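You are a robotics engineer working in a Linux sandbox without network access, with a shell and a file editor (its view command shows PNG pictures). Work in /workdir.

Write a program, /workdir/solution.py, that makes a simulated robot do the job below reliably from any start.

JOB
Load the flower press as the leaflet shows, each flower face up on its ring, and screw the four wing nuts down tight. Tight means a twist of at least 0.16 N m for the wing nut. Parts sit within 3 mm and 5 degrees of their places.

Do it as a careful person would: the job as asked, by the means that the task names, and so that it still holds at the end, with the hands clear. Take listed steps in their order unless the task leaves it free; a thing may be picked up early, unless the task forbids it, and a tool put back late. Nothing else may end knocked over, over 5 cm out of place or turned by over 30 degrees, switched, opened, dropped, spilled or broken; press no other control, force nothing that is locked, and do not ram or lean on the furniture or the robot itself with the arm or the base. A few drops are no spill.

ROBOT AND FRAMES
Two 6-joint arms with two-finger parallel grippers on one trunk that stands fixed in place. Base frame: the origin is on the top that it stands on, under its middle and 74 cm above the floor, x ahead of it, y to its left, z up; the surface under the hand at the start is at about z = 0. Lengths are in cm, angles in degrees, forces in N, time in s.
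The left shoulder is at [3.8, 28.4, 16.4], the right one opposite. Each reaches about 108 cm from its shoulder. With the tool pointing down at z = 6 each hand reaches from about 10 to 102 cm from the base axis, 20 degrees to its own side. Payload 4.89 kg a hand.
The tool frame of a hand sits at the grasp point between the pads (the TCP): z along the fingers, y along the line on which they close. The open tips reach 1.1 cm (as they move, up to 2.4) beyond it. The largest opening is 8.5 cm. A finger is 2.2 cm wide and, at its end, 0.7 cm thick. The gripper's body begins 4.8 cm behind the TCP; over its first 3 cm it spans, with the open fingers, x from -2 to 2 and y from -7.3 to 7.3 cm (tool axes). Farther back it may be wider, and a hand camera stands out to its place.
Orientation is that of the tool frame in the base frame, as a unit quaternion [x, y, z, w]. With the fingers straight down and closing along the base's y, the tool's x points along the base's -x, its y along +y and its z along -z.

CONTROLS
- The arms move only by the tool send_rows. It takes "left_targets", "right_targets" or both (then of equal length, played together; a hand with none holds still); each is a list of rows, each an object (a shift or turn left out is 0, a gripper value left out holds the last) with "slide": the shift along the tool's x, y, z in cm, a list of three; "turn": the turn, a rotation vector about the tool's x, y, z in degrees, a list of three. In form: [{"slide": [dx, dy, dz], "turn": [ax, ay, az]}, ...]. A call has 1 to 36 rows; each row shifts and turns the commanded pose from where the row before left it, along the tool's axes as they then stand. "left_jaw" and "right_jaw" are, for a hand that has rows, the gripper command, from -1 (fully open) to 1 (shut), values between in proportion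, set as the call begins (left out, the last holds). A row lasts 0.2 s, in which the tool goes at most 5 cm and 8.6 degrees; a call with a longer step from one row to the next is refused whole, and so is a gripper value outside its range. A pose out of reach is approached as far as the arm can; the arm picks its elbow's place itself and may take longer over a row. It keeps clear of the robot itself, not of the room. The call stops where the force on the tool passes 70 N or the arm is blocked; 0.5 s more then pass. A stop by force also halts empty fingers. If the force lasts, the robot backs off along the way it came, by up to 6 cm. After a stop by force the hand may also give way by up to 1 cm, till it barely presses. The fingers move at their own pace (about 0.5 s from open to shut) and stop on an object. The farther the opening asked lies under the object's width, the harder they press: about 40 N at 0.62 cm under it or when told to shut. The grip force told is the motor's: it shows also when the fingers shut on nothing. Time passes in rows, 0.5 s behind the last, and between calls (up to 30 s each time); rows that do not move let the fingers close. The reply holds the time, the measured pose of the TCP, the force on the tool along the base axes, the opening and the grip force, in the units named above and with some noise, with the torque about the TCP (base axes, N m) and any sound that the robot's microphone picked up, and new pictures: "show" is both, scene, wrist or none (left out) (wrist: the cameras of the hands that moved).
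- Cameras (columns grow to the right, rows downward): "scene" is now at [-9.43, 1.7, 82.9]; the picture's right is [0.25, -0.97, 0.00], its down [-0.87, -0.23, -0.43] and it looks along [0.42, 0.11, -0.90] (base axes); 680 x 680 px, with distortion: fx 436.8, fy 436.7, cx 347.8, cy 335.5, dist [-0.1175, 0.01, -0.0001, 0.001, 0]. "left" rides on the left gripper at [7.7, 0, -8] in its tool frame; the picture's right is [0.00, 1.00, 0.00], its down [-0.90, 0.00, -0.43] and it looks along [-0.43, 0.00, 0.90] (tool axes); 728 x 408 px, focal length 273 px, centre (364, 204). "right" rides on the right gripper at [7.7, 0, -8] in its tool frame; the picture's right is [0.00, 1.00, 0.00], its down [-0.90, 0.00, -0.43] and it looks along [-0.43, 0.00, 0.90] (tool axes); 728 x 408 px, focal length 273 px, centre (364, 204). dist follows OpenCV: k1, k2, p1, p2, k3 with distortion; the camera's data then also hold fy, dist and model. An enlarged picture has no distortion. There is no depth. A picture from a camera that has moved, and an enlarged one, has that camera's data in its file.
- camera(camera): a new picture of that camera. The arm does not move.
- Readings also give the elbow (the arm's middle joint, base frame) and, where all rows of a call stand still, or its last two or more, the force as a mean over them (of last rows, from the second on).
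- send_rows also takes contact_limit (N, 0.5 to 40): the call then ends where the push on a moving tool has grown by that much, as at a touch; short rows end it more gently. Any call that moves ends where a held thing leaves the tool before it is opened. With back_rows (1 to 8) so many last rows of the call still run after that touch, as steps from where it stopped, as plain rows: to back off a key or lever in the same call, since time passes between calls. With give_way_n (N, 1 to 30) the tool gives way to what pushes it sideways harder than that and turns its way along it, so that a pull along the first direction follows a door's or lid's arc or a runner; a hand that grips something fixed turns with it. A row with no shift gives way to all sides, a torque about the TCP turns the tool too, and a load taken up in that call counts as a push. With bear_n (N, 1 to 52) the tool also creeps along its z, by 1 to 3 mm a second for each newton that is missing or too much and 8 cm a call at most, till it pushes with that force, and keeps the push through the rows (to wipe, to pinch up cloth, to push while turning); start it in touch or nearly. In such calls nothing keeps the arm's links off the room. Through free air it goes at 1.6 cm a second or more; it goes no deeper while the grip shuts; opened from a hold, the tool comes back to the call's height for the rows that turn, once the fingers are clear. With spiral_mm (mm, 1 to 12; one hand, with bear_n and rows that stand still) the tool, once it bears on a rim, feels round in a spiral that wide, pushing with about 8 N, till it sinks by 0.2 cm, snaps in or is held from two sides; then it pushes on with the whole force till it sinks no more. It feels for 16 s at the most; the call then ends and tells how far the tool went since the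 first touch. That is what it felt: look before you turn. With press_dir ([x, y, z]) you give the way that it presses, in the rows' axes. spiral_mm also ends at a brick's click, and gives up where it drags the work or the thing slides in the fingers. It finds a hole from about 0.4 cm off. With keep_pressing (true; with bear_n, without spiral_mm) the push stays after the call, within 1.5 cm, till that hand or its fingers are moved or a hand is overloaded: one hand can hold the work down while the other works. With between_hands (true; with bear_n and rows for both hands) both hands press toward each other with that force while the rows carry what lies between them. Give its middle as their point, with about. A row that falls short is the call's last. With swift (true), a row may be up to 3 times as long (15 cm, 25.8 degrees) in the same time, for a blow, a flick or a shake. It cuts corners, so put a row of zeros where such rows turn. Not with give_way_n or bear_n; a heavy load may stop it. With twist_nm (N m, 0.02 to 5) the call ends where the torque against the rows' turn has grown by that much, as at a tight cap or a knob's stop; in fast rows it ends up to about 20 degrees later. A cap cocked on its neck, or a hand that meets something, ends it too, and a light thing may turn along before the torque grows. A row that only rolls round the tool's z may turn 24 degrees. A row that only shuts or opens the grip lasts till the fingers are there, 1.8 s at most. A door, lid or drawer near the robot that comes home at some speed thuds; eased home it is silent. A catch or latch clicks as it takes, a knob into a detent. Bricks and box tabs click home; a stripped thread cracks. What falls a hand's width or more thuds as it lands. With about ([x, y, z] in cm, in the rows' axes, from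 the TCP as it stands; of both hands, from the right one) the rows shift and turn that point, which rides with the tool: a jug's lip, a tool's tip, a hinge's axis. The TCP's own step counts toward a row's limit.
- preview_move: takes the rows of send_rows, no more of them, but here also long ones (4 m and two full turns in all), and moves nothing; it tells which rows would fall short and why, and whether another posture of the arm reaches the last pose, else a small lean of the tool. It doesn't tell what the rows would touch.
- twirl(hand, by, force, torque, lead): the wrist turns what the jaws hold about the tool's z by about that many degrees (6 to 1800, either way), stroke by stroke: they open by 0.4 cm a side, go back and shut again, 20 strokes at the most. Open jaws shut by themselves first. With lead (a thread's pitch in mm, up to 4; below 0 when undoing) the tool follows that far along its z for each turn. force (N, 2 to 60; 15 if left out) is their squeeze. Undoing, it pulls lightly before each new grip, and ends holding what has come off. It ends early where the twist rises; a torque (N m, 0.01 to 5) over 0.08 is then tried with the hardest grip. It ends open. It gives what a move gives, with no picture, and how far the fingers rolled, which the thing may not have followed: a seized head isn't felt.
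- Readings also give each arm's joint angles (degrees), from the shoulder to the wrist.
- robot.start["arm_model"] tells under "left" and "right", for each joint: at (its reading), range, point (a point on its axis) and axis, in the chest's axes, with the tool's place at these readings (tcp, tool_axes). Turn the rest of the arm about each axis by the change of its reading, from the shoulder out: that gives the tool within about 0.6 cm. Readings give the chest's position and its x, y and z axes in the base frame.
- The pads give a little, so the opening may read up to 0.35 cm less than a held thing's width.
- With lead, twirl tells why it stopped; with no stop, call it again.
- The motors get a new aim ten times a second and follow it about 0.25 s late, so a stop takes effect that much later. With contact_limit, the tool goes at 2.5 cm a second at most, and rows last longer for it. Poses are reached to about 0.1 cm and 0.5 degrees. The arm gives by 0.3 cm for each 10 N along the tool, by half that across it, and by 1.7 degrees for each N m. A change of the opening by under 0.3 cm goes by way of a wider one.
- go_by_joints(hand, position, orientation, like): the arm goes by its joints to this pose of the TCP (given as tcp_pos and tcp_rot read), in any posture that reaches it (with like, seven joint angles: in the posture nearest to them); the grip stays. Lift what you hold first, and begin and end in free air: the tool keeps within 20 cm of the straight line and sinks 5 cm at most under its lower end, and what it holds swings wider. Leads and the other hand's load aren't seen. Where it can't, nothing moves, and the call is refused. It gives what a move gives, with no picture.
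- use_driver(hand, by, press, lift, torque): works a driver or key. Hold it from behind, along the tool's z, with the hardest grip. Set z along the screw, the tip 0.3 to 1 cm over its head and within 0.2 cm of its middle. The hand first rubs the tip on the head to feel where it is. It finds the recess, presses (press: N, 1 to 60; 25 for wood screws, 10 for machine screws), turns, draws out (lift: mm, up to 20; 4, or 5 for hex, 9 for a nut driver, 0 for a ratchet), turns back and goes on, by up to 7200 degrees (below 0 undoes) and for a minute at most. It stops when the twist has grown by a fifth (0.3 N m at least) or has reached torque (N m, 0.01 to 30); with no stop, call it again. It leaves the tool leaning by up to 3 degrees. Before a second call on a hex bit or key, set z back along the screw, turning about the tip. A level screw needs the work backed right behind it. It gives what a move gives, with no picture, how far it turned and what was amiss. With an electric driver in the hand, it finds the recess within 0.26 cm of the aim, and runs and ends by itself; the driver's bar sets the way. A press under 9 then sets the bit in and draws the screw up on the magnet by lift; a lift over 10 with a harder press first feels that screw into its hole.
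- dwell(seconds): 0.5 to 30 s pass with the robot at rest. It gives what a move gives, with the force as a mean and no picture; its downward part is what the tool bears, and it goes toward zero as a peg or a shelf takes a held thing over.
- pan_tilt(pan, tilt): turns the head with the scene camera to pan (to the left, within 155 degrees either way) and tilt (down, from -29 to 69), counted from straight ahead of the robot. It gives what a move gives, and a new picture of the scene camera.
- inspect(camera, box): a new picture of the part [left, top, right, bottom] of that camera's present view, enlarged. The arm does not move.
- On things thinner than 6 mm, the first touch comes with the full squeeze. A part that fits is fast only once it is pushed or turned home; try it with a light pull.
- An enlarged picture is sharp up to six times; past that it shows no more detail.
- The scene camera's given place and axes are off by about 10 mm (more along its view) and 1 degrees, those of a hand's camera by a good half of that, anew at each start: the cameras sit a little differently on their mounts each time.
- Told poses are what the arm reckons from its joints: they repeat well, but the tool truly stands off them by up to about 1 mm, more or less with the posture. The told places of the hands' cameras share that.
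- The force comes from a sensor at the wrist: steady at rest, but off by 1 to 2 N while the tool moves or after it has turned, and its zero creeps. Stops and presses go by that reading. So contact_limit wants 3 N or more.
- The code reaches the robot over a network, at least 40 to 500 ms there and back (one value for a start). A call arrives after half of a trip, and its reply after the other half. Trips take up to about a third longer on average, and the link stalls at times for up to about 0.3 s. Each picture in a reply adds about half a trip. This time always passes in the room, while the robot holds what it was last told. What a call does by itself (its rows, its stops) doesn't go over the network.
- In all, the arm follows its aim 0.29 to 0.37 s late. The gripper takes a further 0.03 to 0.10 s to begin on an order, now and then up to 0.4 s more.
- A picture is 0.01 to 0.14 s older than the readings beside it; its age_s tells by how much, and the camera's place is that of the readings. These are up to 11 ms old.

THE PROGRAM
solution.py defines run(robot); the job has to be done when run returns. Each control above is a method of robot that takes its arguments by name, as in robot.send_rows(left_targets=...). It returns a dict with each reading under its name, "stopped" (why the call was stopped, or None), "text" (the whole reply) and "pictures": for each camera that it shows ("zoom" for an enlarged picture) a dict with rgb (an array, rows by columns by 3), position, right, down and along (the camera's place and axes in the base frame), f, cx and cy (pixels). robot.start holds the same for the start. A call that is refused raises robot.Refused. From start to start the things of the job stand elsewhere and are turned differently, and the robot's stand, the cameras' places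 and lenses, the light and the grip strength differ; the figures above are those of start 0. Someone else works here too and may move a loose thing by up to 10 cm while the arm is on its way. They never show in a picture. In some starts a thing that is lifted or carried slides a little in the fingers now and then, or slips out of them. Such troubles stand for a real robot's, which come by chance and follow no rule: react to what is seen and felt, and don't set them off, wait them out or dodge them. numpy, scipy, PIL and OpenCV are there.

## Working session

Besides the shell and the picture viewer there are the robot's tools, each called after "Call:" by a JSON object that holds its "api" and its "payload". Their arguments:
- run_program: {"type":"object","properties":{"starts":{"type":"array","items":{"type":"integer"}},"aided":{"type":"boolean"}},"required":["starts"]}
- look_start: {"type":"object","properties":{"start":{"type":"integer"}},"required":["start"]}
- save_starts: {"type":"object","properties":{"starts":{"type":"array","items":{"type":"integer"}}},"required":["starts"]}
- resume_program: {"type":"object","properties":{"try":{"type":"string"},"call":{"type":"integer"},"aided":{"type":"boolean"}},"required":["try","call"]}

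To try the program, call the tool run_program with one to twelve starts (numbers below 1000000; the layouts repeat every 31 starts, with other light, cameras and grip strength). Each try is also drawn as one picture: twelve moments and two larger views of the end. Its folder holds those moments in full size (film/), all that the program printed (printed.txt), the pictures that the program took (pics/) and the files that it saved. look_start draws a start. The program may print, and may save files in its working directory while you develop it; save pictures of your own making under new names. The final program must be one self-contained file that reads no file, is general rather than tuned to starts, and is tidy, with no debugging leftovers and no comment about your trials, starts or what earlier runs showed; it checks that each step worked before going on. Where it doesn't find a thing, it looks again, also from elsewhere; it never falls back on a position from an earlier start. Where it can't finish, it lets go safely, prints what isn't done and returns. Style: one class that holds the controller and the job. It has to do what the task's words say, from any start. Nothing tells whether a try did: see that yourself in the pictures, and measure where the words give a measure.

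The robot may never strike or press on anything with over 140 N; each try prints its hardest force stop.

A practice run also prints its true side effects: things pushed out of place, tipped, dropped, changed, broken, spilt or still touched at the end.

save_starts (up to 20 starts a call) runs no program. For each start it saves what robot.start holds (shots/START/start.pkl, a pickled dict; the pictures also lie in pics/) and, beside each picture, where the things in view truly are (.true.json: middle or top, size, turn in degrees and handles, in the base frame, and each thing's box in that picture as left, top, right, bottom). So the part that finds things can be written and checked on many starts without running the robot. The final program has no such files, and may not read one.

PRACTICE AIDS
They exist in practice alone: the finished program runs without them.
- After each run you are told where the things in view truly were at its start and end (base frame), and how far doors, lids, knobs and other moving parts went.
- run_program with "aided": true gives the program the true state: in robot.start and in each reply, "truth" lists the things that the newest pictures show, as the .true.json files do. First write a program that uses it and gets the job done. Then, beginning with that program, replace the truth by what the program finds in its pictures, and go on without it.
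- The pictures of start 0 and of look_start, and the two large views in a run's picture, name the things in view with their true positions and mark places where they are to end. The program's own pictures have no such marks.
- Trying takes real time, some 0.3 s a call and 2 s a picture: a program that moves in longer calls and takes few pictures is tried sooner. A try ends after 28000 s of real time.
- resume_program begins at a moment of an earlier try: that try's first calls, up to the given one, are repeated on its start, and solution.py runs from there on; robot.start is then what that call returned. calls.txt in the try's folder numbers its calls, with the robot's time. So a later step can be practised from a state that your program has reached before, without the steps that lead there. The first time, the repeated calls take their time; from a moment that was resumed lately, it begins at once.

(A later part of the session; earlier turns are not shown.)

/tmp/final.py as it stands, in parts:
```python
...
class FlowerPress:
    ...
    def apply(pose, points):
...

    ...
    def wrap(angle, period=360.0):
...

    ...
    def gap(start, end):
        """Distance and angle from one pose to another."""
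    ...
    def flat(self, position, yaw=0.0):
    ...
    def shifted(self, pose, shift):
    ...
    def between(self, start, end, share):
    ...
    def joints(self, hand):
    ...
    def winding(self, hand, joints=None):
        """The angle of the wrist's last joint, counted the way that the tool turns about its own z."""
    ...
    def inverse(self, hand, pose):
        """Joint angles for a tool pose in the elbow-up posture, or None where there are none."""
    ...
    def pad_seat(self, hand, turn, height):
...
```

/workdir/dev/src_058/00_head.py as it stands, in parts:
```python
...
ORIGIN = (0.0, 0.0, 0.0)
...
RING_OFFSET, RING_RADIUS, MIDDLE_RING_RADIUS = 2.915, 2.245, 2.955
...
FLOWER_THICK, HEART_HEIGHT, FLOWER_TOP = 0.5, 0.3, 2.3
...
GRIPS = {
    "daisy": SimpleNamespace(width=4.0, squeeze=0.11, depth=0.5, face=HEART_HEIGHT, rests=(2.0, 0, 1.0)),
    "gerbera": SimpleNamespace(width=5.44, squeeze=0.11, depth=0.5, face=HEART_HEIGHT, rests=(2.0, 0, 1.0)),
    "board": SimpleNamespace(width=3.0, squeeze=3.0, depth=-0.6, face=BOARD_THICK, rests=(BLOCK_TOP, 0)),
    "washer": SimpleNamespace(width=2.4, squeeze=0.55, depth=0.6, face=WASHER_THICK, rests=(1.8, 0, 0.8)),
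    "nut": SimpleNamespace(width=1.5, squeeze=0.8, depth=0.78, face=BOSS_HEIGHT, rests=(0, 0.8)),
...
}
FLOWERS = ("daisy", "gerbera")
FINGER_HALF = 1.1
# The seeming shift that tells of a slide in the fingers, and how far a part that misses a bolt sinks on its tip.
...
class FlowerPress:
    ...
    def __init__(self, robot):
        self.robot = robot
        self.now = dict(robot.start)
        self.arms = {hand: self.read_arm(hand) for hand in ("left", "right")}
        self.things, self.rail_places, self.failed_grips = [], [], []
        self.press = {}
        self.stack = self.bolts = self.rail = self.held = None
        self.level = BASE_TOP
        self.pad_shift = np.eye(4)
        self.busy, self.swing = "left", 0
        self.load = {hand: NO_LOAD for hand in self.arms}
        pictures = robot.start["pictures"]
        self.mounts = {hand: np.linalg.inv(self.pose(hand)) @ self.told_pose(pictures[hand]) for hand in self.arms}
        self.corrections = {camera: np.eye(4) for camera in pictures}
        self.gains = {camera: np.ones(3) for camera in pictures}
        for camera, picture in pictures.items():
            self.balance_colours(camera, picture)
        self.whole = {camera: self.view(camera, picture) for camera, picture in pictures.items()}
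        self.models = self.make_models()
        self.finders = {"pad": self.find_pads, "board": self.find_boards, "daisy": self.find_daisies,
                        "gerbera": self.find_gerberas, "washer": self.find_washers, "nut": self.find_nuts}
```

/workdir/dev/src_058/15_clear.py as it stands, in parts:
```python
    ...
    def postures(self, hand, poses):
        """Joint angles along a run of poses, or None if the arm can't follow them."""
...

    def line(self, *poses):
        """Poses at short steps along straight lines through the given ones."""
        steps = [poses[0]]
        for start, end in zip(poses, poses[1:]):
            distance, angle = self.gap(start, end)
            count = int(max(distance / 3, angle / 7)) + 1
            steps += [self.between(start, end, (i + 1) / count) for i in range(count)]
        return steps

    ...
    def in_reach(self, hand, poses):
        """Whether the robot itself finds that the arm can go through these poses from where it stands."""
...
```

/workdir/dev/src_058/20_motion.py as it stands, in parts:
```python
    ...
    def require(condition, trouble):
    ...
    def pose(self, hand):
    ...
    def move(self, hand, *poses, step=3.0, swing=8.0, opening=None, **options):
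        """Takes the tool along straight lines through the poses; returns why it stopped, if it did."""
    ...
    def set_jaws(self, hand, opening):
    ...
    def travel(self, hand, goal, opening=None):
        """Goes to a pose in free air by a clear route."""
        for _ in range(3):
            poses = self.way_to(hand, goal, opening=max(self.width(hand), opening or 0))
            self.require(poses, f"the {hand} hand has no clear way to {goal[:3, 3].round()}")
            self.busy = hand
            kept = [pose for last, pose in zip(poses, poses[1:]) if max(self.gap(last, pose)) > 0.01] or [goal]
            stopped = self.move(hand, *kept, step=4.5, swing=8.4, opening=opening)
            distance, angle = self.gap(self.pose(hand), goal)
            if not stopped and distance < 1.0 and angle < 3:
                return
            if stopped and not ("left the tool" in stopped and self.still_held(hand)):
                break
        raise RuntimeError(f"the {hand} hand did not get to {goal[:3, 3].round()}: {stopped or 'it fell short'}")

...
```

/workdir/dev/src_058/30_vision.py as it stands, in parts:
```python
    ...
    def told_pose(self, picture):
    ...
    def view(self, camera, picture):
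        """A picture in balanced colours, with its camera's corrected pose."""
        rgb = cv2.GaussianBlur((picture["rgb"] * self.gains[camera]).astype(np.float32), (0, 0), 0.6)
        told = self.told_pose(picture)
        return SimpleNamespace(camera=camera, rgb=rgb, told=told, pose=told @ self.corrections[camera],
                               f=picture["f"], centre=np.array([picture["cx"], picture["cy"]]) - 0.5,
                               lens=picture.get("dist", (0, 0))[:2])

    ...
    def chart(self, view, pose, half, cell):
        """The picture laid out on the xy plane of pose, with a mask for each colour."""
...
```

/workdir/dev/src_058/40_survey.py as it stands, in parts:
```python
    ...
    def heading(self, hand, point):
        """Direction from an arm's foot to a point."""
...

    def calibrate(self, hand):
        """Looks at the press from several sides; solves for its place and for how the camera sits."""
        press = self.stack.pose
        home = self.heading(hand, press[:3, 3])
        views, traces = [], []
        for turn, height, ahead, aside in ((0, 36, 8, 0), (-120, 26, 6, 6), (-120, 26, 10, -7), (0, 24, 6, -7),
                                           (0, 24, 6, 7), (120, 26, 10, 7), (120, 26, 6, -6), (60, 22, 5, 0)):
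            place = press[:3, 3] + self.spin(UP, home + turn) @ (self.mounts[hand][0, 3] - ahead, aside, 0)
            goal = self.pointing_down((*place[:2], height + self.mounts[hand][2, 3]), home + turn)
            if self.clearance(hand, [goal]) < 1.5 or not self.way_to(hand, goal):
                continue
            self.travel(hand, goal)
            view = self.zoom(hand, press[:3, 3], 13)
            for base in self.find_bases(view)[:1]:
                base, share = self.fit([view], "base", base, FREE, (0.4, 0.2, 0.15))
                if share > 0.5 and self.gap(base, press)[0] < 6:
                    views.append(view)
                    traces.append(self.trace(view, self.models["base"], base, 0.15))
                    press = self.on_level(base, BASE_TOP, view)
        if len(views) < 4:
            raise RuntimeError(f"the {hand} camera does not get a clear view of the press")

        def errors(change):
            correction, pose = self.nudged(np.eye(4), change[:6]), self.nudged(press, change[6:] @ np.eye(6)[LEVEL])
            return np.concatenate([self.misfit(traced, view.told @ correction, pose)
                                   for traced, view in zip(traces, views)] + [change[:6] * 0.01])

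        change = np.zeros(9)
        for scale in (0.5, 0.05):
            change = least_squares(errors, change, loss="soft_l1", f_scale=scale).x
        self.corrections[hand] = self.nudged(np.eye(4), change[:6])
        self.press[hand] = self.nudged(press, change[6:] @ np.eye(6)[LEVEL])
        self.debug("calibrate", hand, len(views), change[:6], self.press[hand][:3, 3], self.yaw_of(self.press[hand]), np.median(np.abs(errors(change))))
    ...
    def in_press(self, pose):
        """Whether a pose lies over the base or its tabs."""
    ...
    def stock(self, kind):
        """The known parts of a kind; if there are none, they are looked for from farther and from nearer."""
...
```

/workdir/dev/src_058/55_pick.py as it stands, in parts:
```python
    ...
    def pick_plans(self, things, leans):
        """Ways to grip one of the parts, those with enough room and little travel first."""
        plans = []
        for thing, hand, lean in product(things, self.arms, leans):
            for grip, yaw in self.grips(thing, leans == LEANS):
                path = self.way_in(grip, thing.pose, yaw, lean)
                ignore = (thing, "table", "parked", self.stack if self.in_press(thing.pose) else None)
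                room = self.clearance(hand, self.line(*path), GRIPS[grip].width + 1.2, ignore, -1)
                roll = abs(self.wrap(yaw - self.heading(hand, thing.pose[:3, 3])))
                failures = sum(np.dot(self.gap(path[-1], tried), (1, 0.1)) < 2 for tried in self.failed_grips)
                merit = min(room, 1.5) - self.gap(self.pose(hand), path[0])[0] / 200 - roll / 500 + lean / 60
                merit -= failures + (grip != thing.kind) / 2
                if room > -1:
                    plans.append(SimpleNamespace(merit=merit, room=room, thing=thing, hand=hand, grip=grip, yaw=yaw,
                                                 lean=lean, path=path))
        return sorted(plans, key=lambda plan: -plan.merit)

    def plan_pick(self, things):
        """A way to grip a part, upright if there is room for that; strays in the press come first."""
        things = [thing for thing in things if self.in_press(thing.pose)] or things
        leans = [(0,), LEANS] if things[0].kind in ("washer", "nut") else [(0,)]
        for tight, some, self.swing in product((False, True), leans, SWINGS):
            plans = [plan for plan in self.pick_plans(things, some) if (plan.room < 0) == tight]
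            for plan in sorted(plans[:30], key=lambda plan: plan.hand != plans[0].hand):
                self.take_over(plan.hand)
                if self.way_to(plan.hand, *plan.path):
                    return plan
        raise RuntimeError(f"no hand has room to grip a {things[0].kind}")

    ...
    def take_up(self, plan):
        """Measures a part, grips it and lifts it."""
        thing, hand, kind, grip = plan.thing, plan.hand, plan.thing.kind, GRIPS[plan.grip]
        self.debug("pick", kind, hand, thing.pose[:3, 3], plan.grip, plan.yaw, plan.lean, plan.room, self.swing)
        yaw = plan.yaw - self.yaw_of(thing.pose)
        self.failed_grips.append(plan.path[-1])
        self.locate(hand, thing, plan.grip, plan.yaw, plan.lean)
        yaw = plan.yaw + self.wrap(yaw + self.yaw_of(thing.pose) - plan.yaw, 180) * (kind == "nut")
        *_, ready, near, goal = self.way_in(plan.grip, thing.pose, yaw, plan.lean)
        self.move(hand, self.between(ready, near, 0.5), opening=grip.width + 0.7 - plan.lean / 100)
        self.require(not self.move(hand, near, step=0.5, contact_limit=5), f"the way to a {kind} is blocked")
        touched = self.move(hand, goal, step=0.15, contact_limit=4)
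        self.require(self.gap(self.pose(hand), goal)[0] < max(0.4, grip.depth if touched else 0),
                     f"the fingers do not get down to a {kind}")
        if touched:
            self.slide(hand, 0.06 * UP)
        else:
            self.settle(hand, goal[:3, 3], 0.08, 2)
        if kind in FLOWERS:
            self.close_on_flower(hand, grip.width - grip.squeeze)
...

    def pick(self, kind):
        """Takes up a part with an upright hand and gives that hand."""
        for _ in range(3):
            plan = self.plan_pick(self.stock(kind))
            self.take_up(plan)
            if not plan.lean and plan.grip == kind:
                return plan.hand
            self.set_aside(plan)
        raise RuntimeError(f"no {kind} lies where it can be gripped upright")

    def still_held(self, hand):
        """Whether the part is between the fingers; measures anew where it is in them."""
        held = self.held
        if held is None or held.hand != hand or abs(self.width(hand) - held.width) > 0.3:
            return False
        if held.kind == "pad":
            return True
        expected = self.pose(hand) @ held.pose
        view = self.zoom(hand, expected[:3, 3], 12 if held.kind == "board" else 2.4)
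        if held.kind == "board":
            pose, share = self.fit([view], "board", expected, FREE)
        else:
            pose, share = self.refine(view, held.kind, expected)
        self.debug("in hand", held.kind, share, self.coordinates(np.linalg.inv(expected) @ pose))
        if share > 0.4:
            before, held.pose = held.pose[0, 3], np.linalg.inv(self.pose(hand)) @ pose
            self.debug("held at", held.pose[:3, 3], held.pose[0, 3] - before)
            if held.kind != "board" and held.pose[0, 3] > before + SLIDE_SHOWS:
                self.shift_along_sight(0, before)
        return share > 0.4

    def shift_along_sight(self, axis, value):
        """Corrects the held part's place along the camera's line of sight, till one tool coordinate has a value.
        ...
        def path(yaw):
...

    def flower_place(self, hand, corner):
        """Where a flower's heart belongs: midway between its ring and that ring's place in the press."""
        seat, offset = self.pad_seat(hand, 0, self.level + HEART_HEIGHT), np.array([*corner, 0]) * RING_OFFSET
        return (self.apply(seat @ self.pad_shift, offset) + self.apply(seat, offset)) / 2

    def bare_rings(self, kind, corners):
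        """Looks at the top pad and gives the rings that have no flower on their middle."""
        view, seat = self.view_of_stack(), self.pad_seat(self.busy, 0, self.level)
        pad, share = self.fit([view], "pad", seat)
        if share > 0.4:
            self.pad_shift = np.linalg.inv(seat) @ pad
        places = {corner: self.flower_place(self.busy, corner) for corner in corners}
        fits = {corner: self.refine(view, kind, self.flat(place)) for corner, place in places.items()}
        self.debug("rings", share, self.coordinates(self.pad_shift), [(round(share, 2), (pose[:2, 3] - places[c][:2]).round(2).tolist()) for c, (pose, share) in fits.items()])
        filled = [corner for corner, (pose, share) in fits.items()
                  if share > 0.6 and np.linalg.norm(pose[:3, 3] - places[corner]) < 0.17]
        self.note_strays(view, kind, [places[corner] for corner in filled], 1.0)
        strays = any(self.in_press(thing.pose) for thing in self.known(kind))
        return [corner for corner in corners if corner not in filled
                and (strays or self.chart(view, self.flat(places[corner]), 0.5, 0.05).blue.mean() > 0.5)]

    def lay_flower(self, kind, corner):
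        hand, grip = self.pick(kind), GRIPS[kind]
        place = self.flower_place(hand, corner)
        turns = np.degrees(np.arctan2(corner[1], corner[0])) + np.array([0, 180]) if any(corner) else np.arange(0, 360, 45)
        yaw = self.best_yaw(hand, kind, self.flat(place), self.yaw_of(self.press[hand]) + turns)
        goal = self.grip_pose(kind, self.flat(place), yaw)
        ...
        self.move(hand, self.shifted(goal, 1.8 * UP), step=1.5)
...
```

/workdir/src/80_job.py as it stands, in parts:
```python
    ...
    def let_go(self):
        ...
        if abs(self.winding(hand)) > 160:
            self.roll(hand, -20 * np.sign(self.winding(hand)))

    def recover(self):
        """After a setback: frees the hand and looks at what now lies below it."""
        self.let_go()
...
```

```bash
cd /workdir; python3 - <<'E'
def sub(f,a,b):
    t=open('src/'+f).read(); assert t.count(a)==1,(f,a,t.count(a)); open('src/'+f,'w').write(t.replace(a,b))
# offsets between camera places and tool readings
sub('00_head.py',"self.stack = self.bolts = self.rail = self.held = None","self.stack = self.bolts = self.rail = self.held = self.refuge = None")
sub('00_head.py','''        self.gains = {camera''','''        self.offsets = {camera: np.zeros(3) for camera in pictures}
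        self.gains = {camera''')
sub('30_vision.py',"        told = self.told_pose(picture)\n","        told = self.shifted(self.told_pose(picture), -self.offsets[camera])\n")
sub('40_survey.py','''    def calibrate(self, hand):
''','''    def match_readings(self, hand, tools, views):
        """Solves for the camera's mount, and for the small offset of its told places from the tool's readings."""
        terms = np.vstack([np.c_[tool[:3, :3], np.eye(3, 2)] for tool in tools])
        gaps = np.concatenate([view.told[:3, 3] - tool[:3, 3] for tool, view in zip(tools, views)])
        known = np.r_[self.mounts[hand][:3, 3], 0, 0]
        change = np.linalg.lstsq(terms, gaps - terms @ known, rcond=0.1)[0]
        self.mounts[hand][:3, 3] += change[:3]
        self.offsets[hand] += (*change[3:], 0)
        self.debug("readings", hand, change, np.std(gaps - terms @ (known + change)))
        for view in views:
            view.told[:2, 3] -= change[3:]

    def calibrate(self, hand):
''')
sub('40_survey.py',"        views, traces = [], []\n","        tools, views, traces = [], [], []\n")
sub('40_survey.py',"                    views.append(view)\n","                    tools.append(self.pose(hand))\n                    views.append(view)\n")
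sub('40_survey.py','''camera does not get a clear view of the press")

        def errors(change):
            correction''','''camera does not get a clear view of the press")
        self.match_readings(hand, tools, views)

        def errors(change):
            correction''')
sub('55_pick.py','''        if share > 0.4:
            before, held.pose = held.pose[0, 3], np.linalg.inv(self.pose(hand)) @ pose
''','''        if share > 0.3:
            before, held.pose = held.pose[0, 3], self.mounts[hand] @ np.linalg.inv(view.told) @ pose
''')
sub('55_pick.py','''                self.shift_along_sight(0, before)
        return share > 0.4
''','''                self.shift_along_sight(0, before)
        return share > 0.3
''')
# joint margins
sub('15_clear.py','''    def line(self, *poses):
''','''    def slack(self, hand, pose):
        """How far the elbow and the wrist are from their ends at a pose, on about the scale of a gap in cm."""
        joints, (low, high) = self.inverse(hand, pose), self.arms[hand].limits.T
        return min((joints[2] - low[2] - 14) / 8, (high[2] - joints[2] - 5) / 2, (high[5] - abs(joints[5]) - 6) / 10)

    def line(self, *poses):
''')
sub('55_pick.py','''                roll = abs(self.wrap(yaw - self.heading(hand, thing.pose[:3, 3])))
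                failures = sum(np.dot(self.gap(path[-1], tried), (1, 0.1)) < 2 for tried in self.failed_grips)
                merit = min(room, 1.5) - self.gap(self.pose(hand), path[0])[0] / 200 - roll / 500 + lean / 60
                merit -= failures + (grip != thing.kind) / 2
                if room > -1:
                    plans.append(SimpleNamespace(merit=merit, room=room, thing=thing, hand=hand, grip=grip, yaw=yaw,
                                                 lean=lean, path=path))
''','''                if room <= -1:
                    continue
                room = min(room, 1.5, *(self.slack(hand, pose) for pose in path[1:]))
                roll = abs(self.wrap(yaw - self.heading(hand, thing.pose[:3, 3])))
                failures = sum(np.dot(self.gap(path[-1], tried), (1, 0.1)) < 2 for tried in self.failed_grips)
                merit = room - self.gap(self.pose(hand), path[0])[0] / 200 - roll / 500 + lean / 60
                plans.append(SimpleNamespace(merit=merit - failures - (grip != thing.kind) / 2, room=room - failures,
                                             thing=thing, hand=hand, grip=grip, yaw=yaw, lean=lean, path=path))
''')
sub('55_pick.py','''        """A way to grip a part, upright if there is room for that; strays in the press come first."""
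        things = [thing for thing in things if self.in_press(thing.pose)] or things
''','''        """A way to grip one of the parts, upright if there is room for that."""
''')
sub('55_pick.py',"if (plan.room < 0) == tight]","if (plan.room < 0.3) == tight]")
sub('55_pick.py','''        self.move(hand, self.between(ready, near, 0.5), opening=grip.width + 0.7 - plan.lean / 100)
        self.require(not self.move(hand, near, step=0.5, contact_limit=5), f"the way to a {kind} is blocked")
''','''        self.require(self.postures(hand, [ready, near, goal]) and self.in_reach(hand, [ready, near, goal]),
                     f"a {kind} is out of reach")
        self.set_jaws(hand, grip.width + 0.7 - plan.lean / 100)
        self.require(not self.move(hand, ready, near, step=0.5, swing=5, contact_limit=5), f"the way to a {kind} is blocked")
''')
sub('55_pick.py','''    def pick(self, kind):
        """Takes up a part with an upright hand and gives that hand."""
        for _ in range(3):
            plan = self.plan_pick(self.stock(kind))
''','''    def strays(self, kind, place):
        """The loose parts that lie in the press, the one nearest to a place first."""
        return sorted((thing for thing in self.known(kind) if self.in_press(thing.pose)),
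                      key=lambda thing: np.linalg.norm(thing.pose[:3, 3] - place))

    def pick(self, kind, place=ORIGIN):
        """Takes up a part for a place with an upright hand and gives that hand; strays come first."""
        for _ in range(3):
            plan = self.plan_pick(self.strays(kind, place)[:1] or self.stock(kind))
''')
# flowers
sub('55_pick.py','''    def flower_place(self, hand, corner):
        """Where a flower's heart belongs: midway between its ring and that ring's place in the press."""
        seat, offset = self.pad_seat(hand, 0, self.level + HEART_HEIGHT), np.array([*corner, 0]) * RING_OFFSET
        return (self.apply(seat @ self.pad_shift, offset) + self.apply(seat, offset)) / 2
''','''    def flower_place(self, hand, corner, share=0.5):
        """Where a flower's heart belongs: between its ring's place in the press (share 0) and the ring itself (1)."""
        seat = self.pad_seat(hand, 0, self.level + HEART_HEIGHT)
        return self.apply(self.between(seat, seat @ self.pad_shift, share), np.array([*corner, 0]) * RING_OFFSET)
''')
sub('55_pick.py','''        filled = [corner for corner, (pose, share) in fits.items()
                  if share > 0.6 and np.linalg.norm(pose[:3, 3] - places[corner]) < 0.17]
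''','''        filled = [corner for corner, (pose, share) in fits.items() if share > 0.6 and all(
            np.linalg.norm(pose[:3, 3] - self.flower_place(self.busy, corner, end)) < FLOWER_LEEWAY for end in (0, 1))]
''')
sub('55_pick.py','''        strays = any(self.in_press(thing.pose) for thing in self.known(kind))
        return [corner for corner in corners if corner not in filled
                and (strays or self.chart(view, self.flat(places[corner]), 0.5, 0.05).blue.mean() > 0.5)]
''','''        return [corner for corner, place in places.items() if corner not in filled
                and (self.strays(kind, place) or self.chart(view, self.flat(place), 0.5, 0.05).blue.mean() > 0.5)]
''')
sub('55_pick.py','''        hand, grip = self.pick(kind), GRIPS[kind]
        place = self.flower_place(hand, corner)
''','''        """Lays a flower on a ring; where one has just missed it, the aim leans the other way."""
        place = self.flower_place(self.busy, corner)
        misses = [(stray.pose[:3, 3] - place) * (1, 1, 0) for stray in self.strays(kind, place)]
        hand, grip = self.pick(kind, place), GRIPS[kind]
        place = self.flower_place(hand, corner) - sum(miss / 2 for miss in misses if np.linalg.norm(miss) < 0.4)
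''')
sub('00_head.py','''FLOWERS = ("daisy", "gerbera")
''','''FLOWERS, FLOWER_LEEWAY = ("daisy", "gerbera"), 0.23
''')
# refuge
sub('20_motion.py','''            if not stopped and distance < 1.0 and angle < 3:
                return
''','''            if not stopped and distance < 1.0 and angle < 3:
                self.refuge = goal
                return
''')
sub('20_motion.py',"            self.busy = hand\n","            self.busy, self.refuge = hand, poses[0]\n")
sub('80_job.py','''            self.roll(hand, -20 * np.sign(self.winding(hand)))
''','''            self.roll(hand, -20 * np.sign(self.winding(hand)))
        if self.refuge is not None and self.inverse(hand, self.pose(hand)) is None:
            self.move(hand, self.refuge, step=0.5, swing=4, contact_limit=8)
''')
E
sed -n '/def travel/,/def viewpoint/p' src/20_motion.py; sed -n '/def take_over/,/def overview/p' src/40_survey.py
```

```text
    def travel(self, hand, goal, opening=None):
        """Goes to a pose in free air by a clear route."""
        for _ in range(3):
            poses = self.way_to(hand, goal, opening=max(self.width(hand), opening or 0))
            self.require(poses, f"the {hand} hand has no clear way to {goal[:3, 3].round()}")
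            self.busy, self.refuge = hand, poses[0]
            kept = [pose for last, pose in zip(poses, poses[1:]) if max(self.gap(last, pose)) > 0.01] or [goal]
            stopped = self.move(hand, *kept, step=4.5, swing=8.4, opening=opening)
            distance, angle = self.gap(self.pose(hand), goal)
            if not stopped and distance < 1.0 and angle < 3:
                self.refuge = goal
                return
            if stopped and not ("left the tool" in stopped and self.still_held(hand)):
                break
        raise RuntimeError(f"the {hand} hand did not get to {goal[:3, 3].round()}: {stopped or 'it fell short'}")

    def viewpoint(self, hand, position, yaw, slant):
    def take_over(self, hand):
        """Gets the other hand out of the way; if this one bars its way, this one withdraws first."""
        try:
            self.park(OTHER[hand])
        except RuntimeError:
            self.park(hand)
            self.park(OTHER[hand])
        self.busy = hand

    def overview(self):
```

```bash
cd /workdir; ls src dev; wc src/*.py; cat src/20_motion.py
```

```text
dev:
b1.py
b2.py
b3.py
b4.py
b5.py
b6.py
b7.py
b8.py
bench.py
e1.py
e10.py
e11.py
e12.py
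e13.py
e14.py
e15.py
e16.py
e17.py
e18.py
e19.py
e2.py
e20.py
e21.py
e3.py
e4.py
e5.py
e6.py
e60.py
e61.py
e7.py
e8.py
e9.py
final.py
full.py
hooks.py
lib.py
m1.py
m2.py
m3.py
mk.sh
mont.py
o1.py
o10.py
o11.py
o12.py
o2.py
o3.py
o4.py
o5.py
o6.py
o7.py
o8.py
o9.py
off.py
pm.py
res.py
solution_058.py
src_052
src_057
src_058
t1.py
vis.py

src:
00_head.py
10_geom.py
15_clear.py
20_motion.py
30_vision.py
35_find.py
40_survey.py
50_pads.py
55_pick.py
60_board.py
65_bolts.py
80_job.py
   106    776   5533 src/00_head.py
   138    754   6824 src/10_geom.py
   196   1302  10986 src/15_clear.py
    96    490   4615 src/20_motion.py
   208   1281  11863 src/30_vision.py
   137    854   7617 src/35_find.py
   212   1144  10874 src/40_survey.py
   172   1172  10746 src/50_pads.py
   299   2101  18512 src/55_pick.py
    31    194   1823 src/60_board.py
   140    876   8234 src/65_bolts.py
    84    368   4181 src/80_job.py
  1819  11312 101808 total
    # -------------------------------------------------------------- motion

    @staticmethod
    def require(condition, trouble):
        if not condition:
            raise RuntimeError(trouble)

    def call(self, control, **arguments):
        reply = getattr(self.robot, control)(**arguments)
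        self.now.update(reply)
        return reply

    def pose(self, hand):
        return self.frame(self.now[hand + "_tcp_pos"], Rotation.from_quat(self.now[hand + "_tcp_rot"]).as_matrix())

    def width(self, hand):
        return self.now[hand + "_width"]

    def rows(self, start, poses, step, swing):
        rows = []
        for end in poses:
            distance, angle = self.gap(start, end)
            count = int(max(1, np.ceil(distance / step), np.ceil(angle / swing)))
            last = start
            for i in range(1, count + 1):
                pose = self.between(start, end, i / count)
                change = np.linalg.inv(last) @ pose
                turn = Rotation.from_matrix(change[:3, :3]).as_rotvec(degrees=True)
                rows.append({"slide": change[:3, 3].tolist(), "turn": turn.tolist()})
                last = pose
            start = end
        return rows

    def move(self, hand, *poses, step=3.0, swing=8.0, opening=None, **options):
        """Takes the tool along straight lines through the poses; returns why it stopped, if it did."""
        rows = self.rows(self.pose(hand), poses, step, swing)
        if opening is not None:
            options[hand + "_jaw"] = self.jaw_value(opening)
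        for first in range(0, len(rows), 36):
            stopped = self.call("send_rows", **{hand + "_targets": rows[first:first + 36]}, **options)["stopped"]
            if stopped:
                return stopped
        return None

    @staticmethod
    def jaw_value(opening):
        return float(np.clip(1 - opening / 4.25, -1, 1))

    def set_jaws(self, hand, opening):
        for _ in range(3):
            reply = self.call("send_rows", **{hand + "_targets": [{}], hand + "_jaw": self.jaw_value(opening)})
            if not reply["stopped"]:
                break
        return self.width(hand)

    def roll(self, hand, degrees, step=23.0, **options):
        """Turns the tool about its own axis; clockwise for a tool that points down."""
        count = int(np.ceil(abs(degrees) / step))
        row = {"turn": [0, 0, float(degrees / count)]}
        return self.call("send_rows", **{hand + "_targets": [row] * count}, **options)["stopped"]

    def slide(self, hand, shift, step=1.0, **options):
        """Shifts the commanded pose along the base axes and leaves its orientation alone."""
        count = int(np.clip(np.ceil(np.linalg.norm(shift) / step), 1, 36))
        row = {"slide": (self.pose(hand)[:3, :3].T @ np.asarray(shift, float) / count).tolist()}
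        return self.call("send_rows", **{hand + "_targets": [row] * count}, **options)["stopped"]

    def settle(self, hand, position, within=0.04, tries=5):
        """Nudges the TCP until it stands at position; the joints stick a little."""
        for _ in range(tries):
            error = np.asarray(position) - self.pose(hand)[:3, 3]
            if np.linalg.norm(error * (1, 1, 0.5)) <= within:
                return
            self.slide(hand, 0.8 * error)

    def travel(self, hand, goal, opening=None):
        """Goes to a pose in free air by a clear route."""
        for _ in range(3):
            poses = self.way_to(hand, goal, opening=max(self.width(hand), opening or 0))
            self.require(poses, f"the {hand} hand has no clear way to {goal[:3, 3].round()}")
            self.busy, self.refuge = hand, poses[0]
            kept = [pose for last, pose in zip(poses, poses[1:]) if max(self.gap(last, pose)) > 0.01] or [goal]
            stopped = self.move(hand, *kept, step=4.5, swing=8.4, opening=opening)
            distance, angle = self.gap(self.pose(hand), goal)
            if not stopped and distance < 1.0 and angle < 3:
                self.refuge = goal
                return
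            if stopped and not ("left the tool" in stopped and self.still_held(hand)):
                break
        raise RuntimeError(f"the {hand} hand did not get to {goal[:3, 3].round()}: {stopped or 'it fell short'}")

    def viewpoint(self, hand, position, yaw, slant):
        """Tool pose that puts the camera at a position, looking down and slant degrees toward yaw."""
        axes = self.spin(UP, yaw) @ self.spin((0, 1, 0), 180 - slant) @ self.spin(UP, 90)
        return self.frame(position, axes) @ np.linalg.inv(self.mounts[hand] @ self.corrections[hand])
```

```bash
cd /workdir; cat src/80_job.py; cat dev/mk.sh; cat dev/final.py; cat dev/bench.py
```

```text
    # ----------------------------------------------------------------- job

    def let_go(self):
        """Puts back what is held, opens the fingers and draws the working hand clear."""
        hand, held = self.busy, self.held
        away = [self.nudged(self.pose(hand), (0, 0, -4, 0, 0, 0))]
        if self.still_held(hand) or (held and self.now[hand + "_finger_force"] > 0.3 and self.width(hand) > 0.3):
            try:
                self.slide(hand, 4 * UP, step=1.5)
                self.travel(hand, held.back[0])
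                self.move(hand, *held.back[1:], step=0.4, contact_limit=5)
                away = held.away
            except (RuntimeError, self.robot.Refused):
                self.slide(hand, -self.pose(hand)[2, 3] * UP, step=0.5, contact_limit=5)
                away = [self.nudged(self.pose(hand), (0, 0, -4, 0, 0, 0))]
        self.release(hand, held.opening if held else self.width(hand) + 0.8)
        self.move(hand, *away, step=1.3, swing=4)
        self.slide(hand, max(0, 16 - self.pose(hand)[2, 3]) * UP, step=2)
        if abs(self.winding(hand)) > 160:
            self.roll(hand, -20 * np.sign(self.winding(hand)))
        if self.refuge is not None and self.inverse(hand, self.pose(hand)) is None:
            self.move(hand, self.refuge, step=0.5, swing=4, contact_limit=8)

    def recover(self):
        """After a setback: frees the hand and looks at what now lies below it."""
        self.let_go()
        if self.busy in self.press and self.look_down(self.busy, self.pose(self.busy)[:3, 3] * (1, 1, 0), 34):
            self.take_stock(self.look(self.busy))

    def attempt(self, step, *arguments):
        for _ in range(TRIES - 1):
            try:
                return step(*arguments)
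            except (RuntimeError, ValueError, self.robot.Refused) as trouble:
                print(f"Trying again: {trouble}")
                self.debug("SETBACK", trouble)
                with suppress(RuntimeError, self.robot.Refused):
                    self.recover()
        return step(*arguments)

    def fill(self, empty_places, put):
        """Puts parts in until a look shows none of their places empty."""
        def put_next():
            empty = empty_places()
            if empty:
                put(empty[0])
            return not empty

        self.require(any(self.attempt(put_next) for _ in range(4 + TRIES)), "the parts do not stay in their places")

    def work(self):
        pad = partial(self.attempt, self.lay_pad)
        steps = [
            ("finding the press and its parts", partial(self.attempt, self.get_ready)),
            ("the first pad", pad),
            ("the daisies", partial(self.fill, partial(self.bare_rings, "daisy", CORNERS), partial(self.lay_flower, "daisy"))),
            ("the second pad", pad),
            ("the gerbera", partial(self.fill, partial(self.bare_rings, "gerbera", [(0, 0)]), partial(self.lay_flower, "gerbera"))),
            ("the third pad", pad),
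            ("the top board", partial(self.attempt, self.lay_board)),
            ("the washers", partial(self.fill, self.bare_bolts, self.lay_washer)),
            ("putting on the wing nuts", partial(self.fill, self.bolts_without_nuts, self.lay_nut)),
            *[(f"tightening wing nut {number}", partial(self.attempt, self.screw_down, corner))
              for number, corner in enumerate(CROSSWISE, 1)],
        ]
        steps = steps[getattr(self, "skip", 0):]
        try:
            while steps:
                steps[0][1]()
                self.skip = getattr(self, "skip", 0) + 1; checkpoint(self, f"s{self.skip}")
                steps.pop(0)
            print("The press is loaded and its four wing nuts are tight.")
        except Exception as trouble:
            print(f"Stopped: {trouble}. Not done: {', '.join(name for name, _ in steps)}.")
            self.debug(__import__("traceback").format_exc())
            with suppress(RuntimeError, self.robot.Refused):
                self.let_go()
        for hand in (self.busy, OTHER[self.busy]):
            with suppress(RuntimeError, self.robot.Refused):
                self.park(hand)


def run(robot):
    FlowerPress(robot).work()
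#!/bin/bash
# mk.sh experiment.py [checkpoint.pkl]
cat /workdir/src/[0-8]*.py /workdir/dev/hooks.py "$1" > /workdir/solution.py
if [ -n "$2" ]; then python3 - "$2" >> /workdir/solution.py <<'P'
import sys,pickle,base64,zlib
d=pickle.load(open(sys.argv[1],'rb'))
for p in d['start']['pictures'].values(): p['rgb']=getattr(p['rgb'],'shape',p['rgb'])
print('BLOB=%r'%base64.b85encode(zlib.compress(pickle.dumps(d))).decode())
P
fi
python3 -m py_compile /workdir/solution.py
"""Builds the final solution.py from src, without the lines that serve development."""
import glob,re,sys
text=''.join(open(f).read() for f in sorted(glob.glob('/workdir/src/[0-8]*.py')))
lines=[l for l in text.splitlines() if not re.search(r'self\.debug\(|show\(self|checkpoint\(|"skip"',l)]
open(sys.argv[1] if len(sys.argv)>1 else '/workdir/solution.py','w').write('\n'.join(lines)+'\n')
exec(open('/workdir/dev/off.py').read())
KIND={'blotter pad':'pad','daisy head':'daisy','gerbera head':'gerbera','press top board':'board','washer':'washer','wing nut':'nut'}
def scene(n):
    s=FlowerPress(Fake(n)); view=s.whole['scene']
    b=s.find_bases(view)
    base=s.on_level(b[0],BASE_TOP,view) if b else None
    if base is None:
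        return None
    base=s.flat(base[:3,3],s.wrap(s.yaw_of(base),90))
    s.stack,s.bolts=s.note('stack',base),s.note('bolts',base)
    s.press={'left':base,'right':base,'scene':base}
    for p in s.find_pots(view): s.note('pot',p)
    for p in s.find_leaflets(view):
        s.note('leaflet',p); s.note('wall',s.flat(s.apply(p,(LEAFLET_LENGTH,0,0))))
    for t in things(n):
        k=KIND.get(t['name'])
        if k:
            z={'pad':3.2,'daisy':2.3,'gerbera':2.3,'board':3.7,'washer':2.0}.get(k) or t['foot_top_z'][0]+1
            s.note(k,s.flat((*t['centre'][:2],z),t['yaw']))
            if k=='washer': s.rail=0
    parked(s)
    s.in_reach=lambda h,p:True
    def travel(h,g,o=None): put(s,h,g)
    s.travel=travel
    return s
def why(self,hand,poses,opening,ignore):
    other=OTHER[hand]; posture=self.inverse(other,self.parking(other))
    others=np.vstack(self.spheres(other,posture,8.5))
    feet=np.array([(*arm.points[0][:2], z, 6.5) for arm in self.arms.values() for z in range(1, 18, 4)])
    mast = np.vstack([np.linspace((0, 0, 10, 2.2), (-14, 0, 80, 2.2), 24), (0, 0, 1, 5.5), (0, 0, 9, 5), (-7, 0, 10, 3)])
    mast[:, :3] = self.apply(self.flat(ORIGIN, self.now["head pan, tilt"][0]), mast[:, :3])
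    names=[t.kind for t in self.things if not any(t is o for o in ignore) for _ in BOXES[t.kind]]+['table']
    into,halves=self.boxes(ignore); best=(99,'')
    for i,pose in enumerate(poses):
        j=self.inverse(hand,pose)
        if j is None: return (-99,f'ik@{i}')
        upper,arm,tool=self.spheres(hand,j,opening); moving=np.vstack([arm,tool])
        c=[(self.sphere_gap(np.vstack([upper,moving]),others)-1.5,'other'),(self.sphere_gap(np.vstack([upper,moving]),mast)-1.5,'mast'),(self.sphere_gap(arm[-12:],np.vstack([feet,upper]))-.5,'wrist-self'),(self.sphere_gap(tool,np.vstack([feet,upper]))-1.8,'tool-self')]
        out=np.abs(moving[:, :3] @ into[:, :3, :3].transpose(0, 2, 1) + into[:, None, :3, 3]) - halves[:, None]
        d=np.linalg.norm(np.maximum(out, 0), axis=2) + np.minimum(out.max(axis=2), 0)-moving[:,3]
        b,k=np.unravel_index(d.argmin(),d.shape); c.append((d.min(),f'{names[b]}/{k-len(arm)}'))
        m=min(c); best=min(best,(round(float(m[0]),1),m[1]+f'@{i}/{len(poses)}'))
    return best
```

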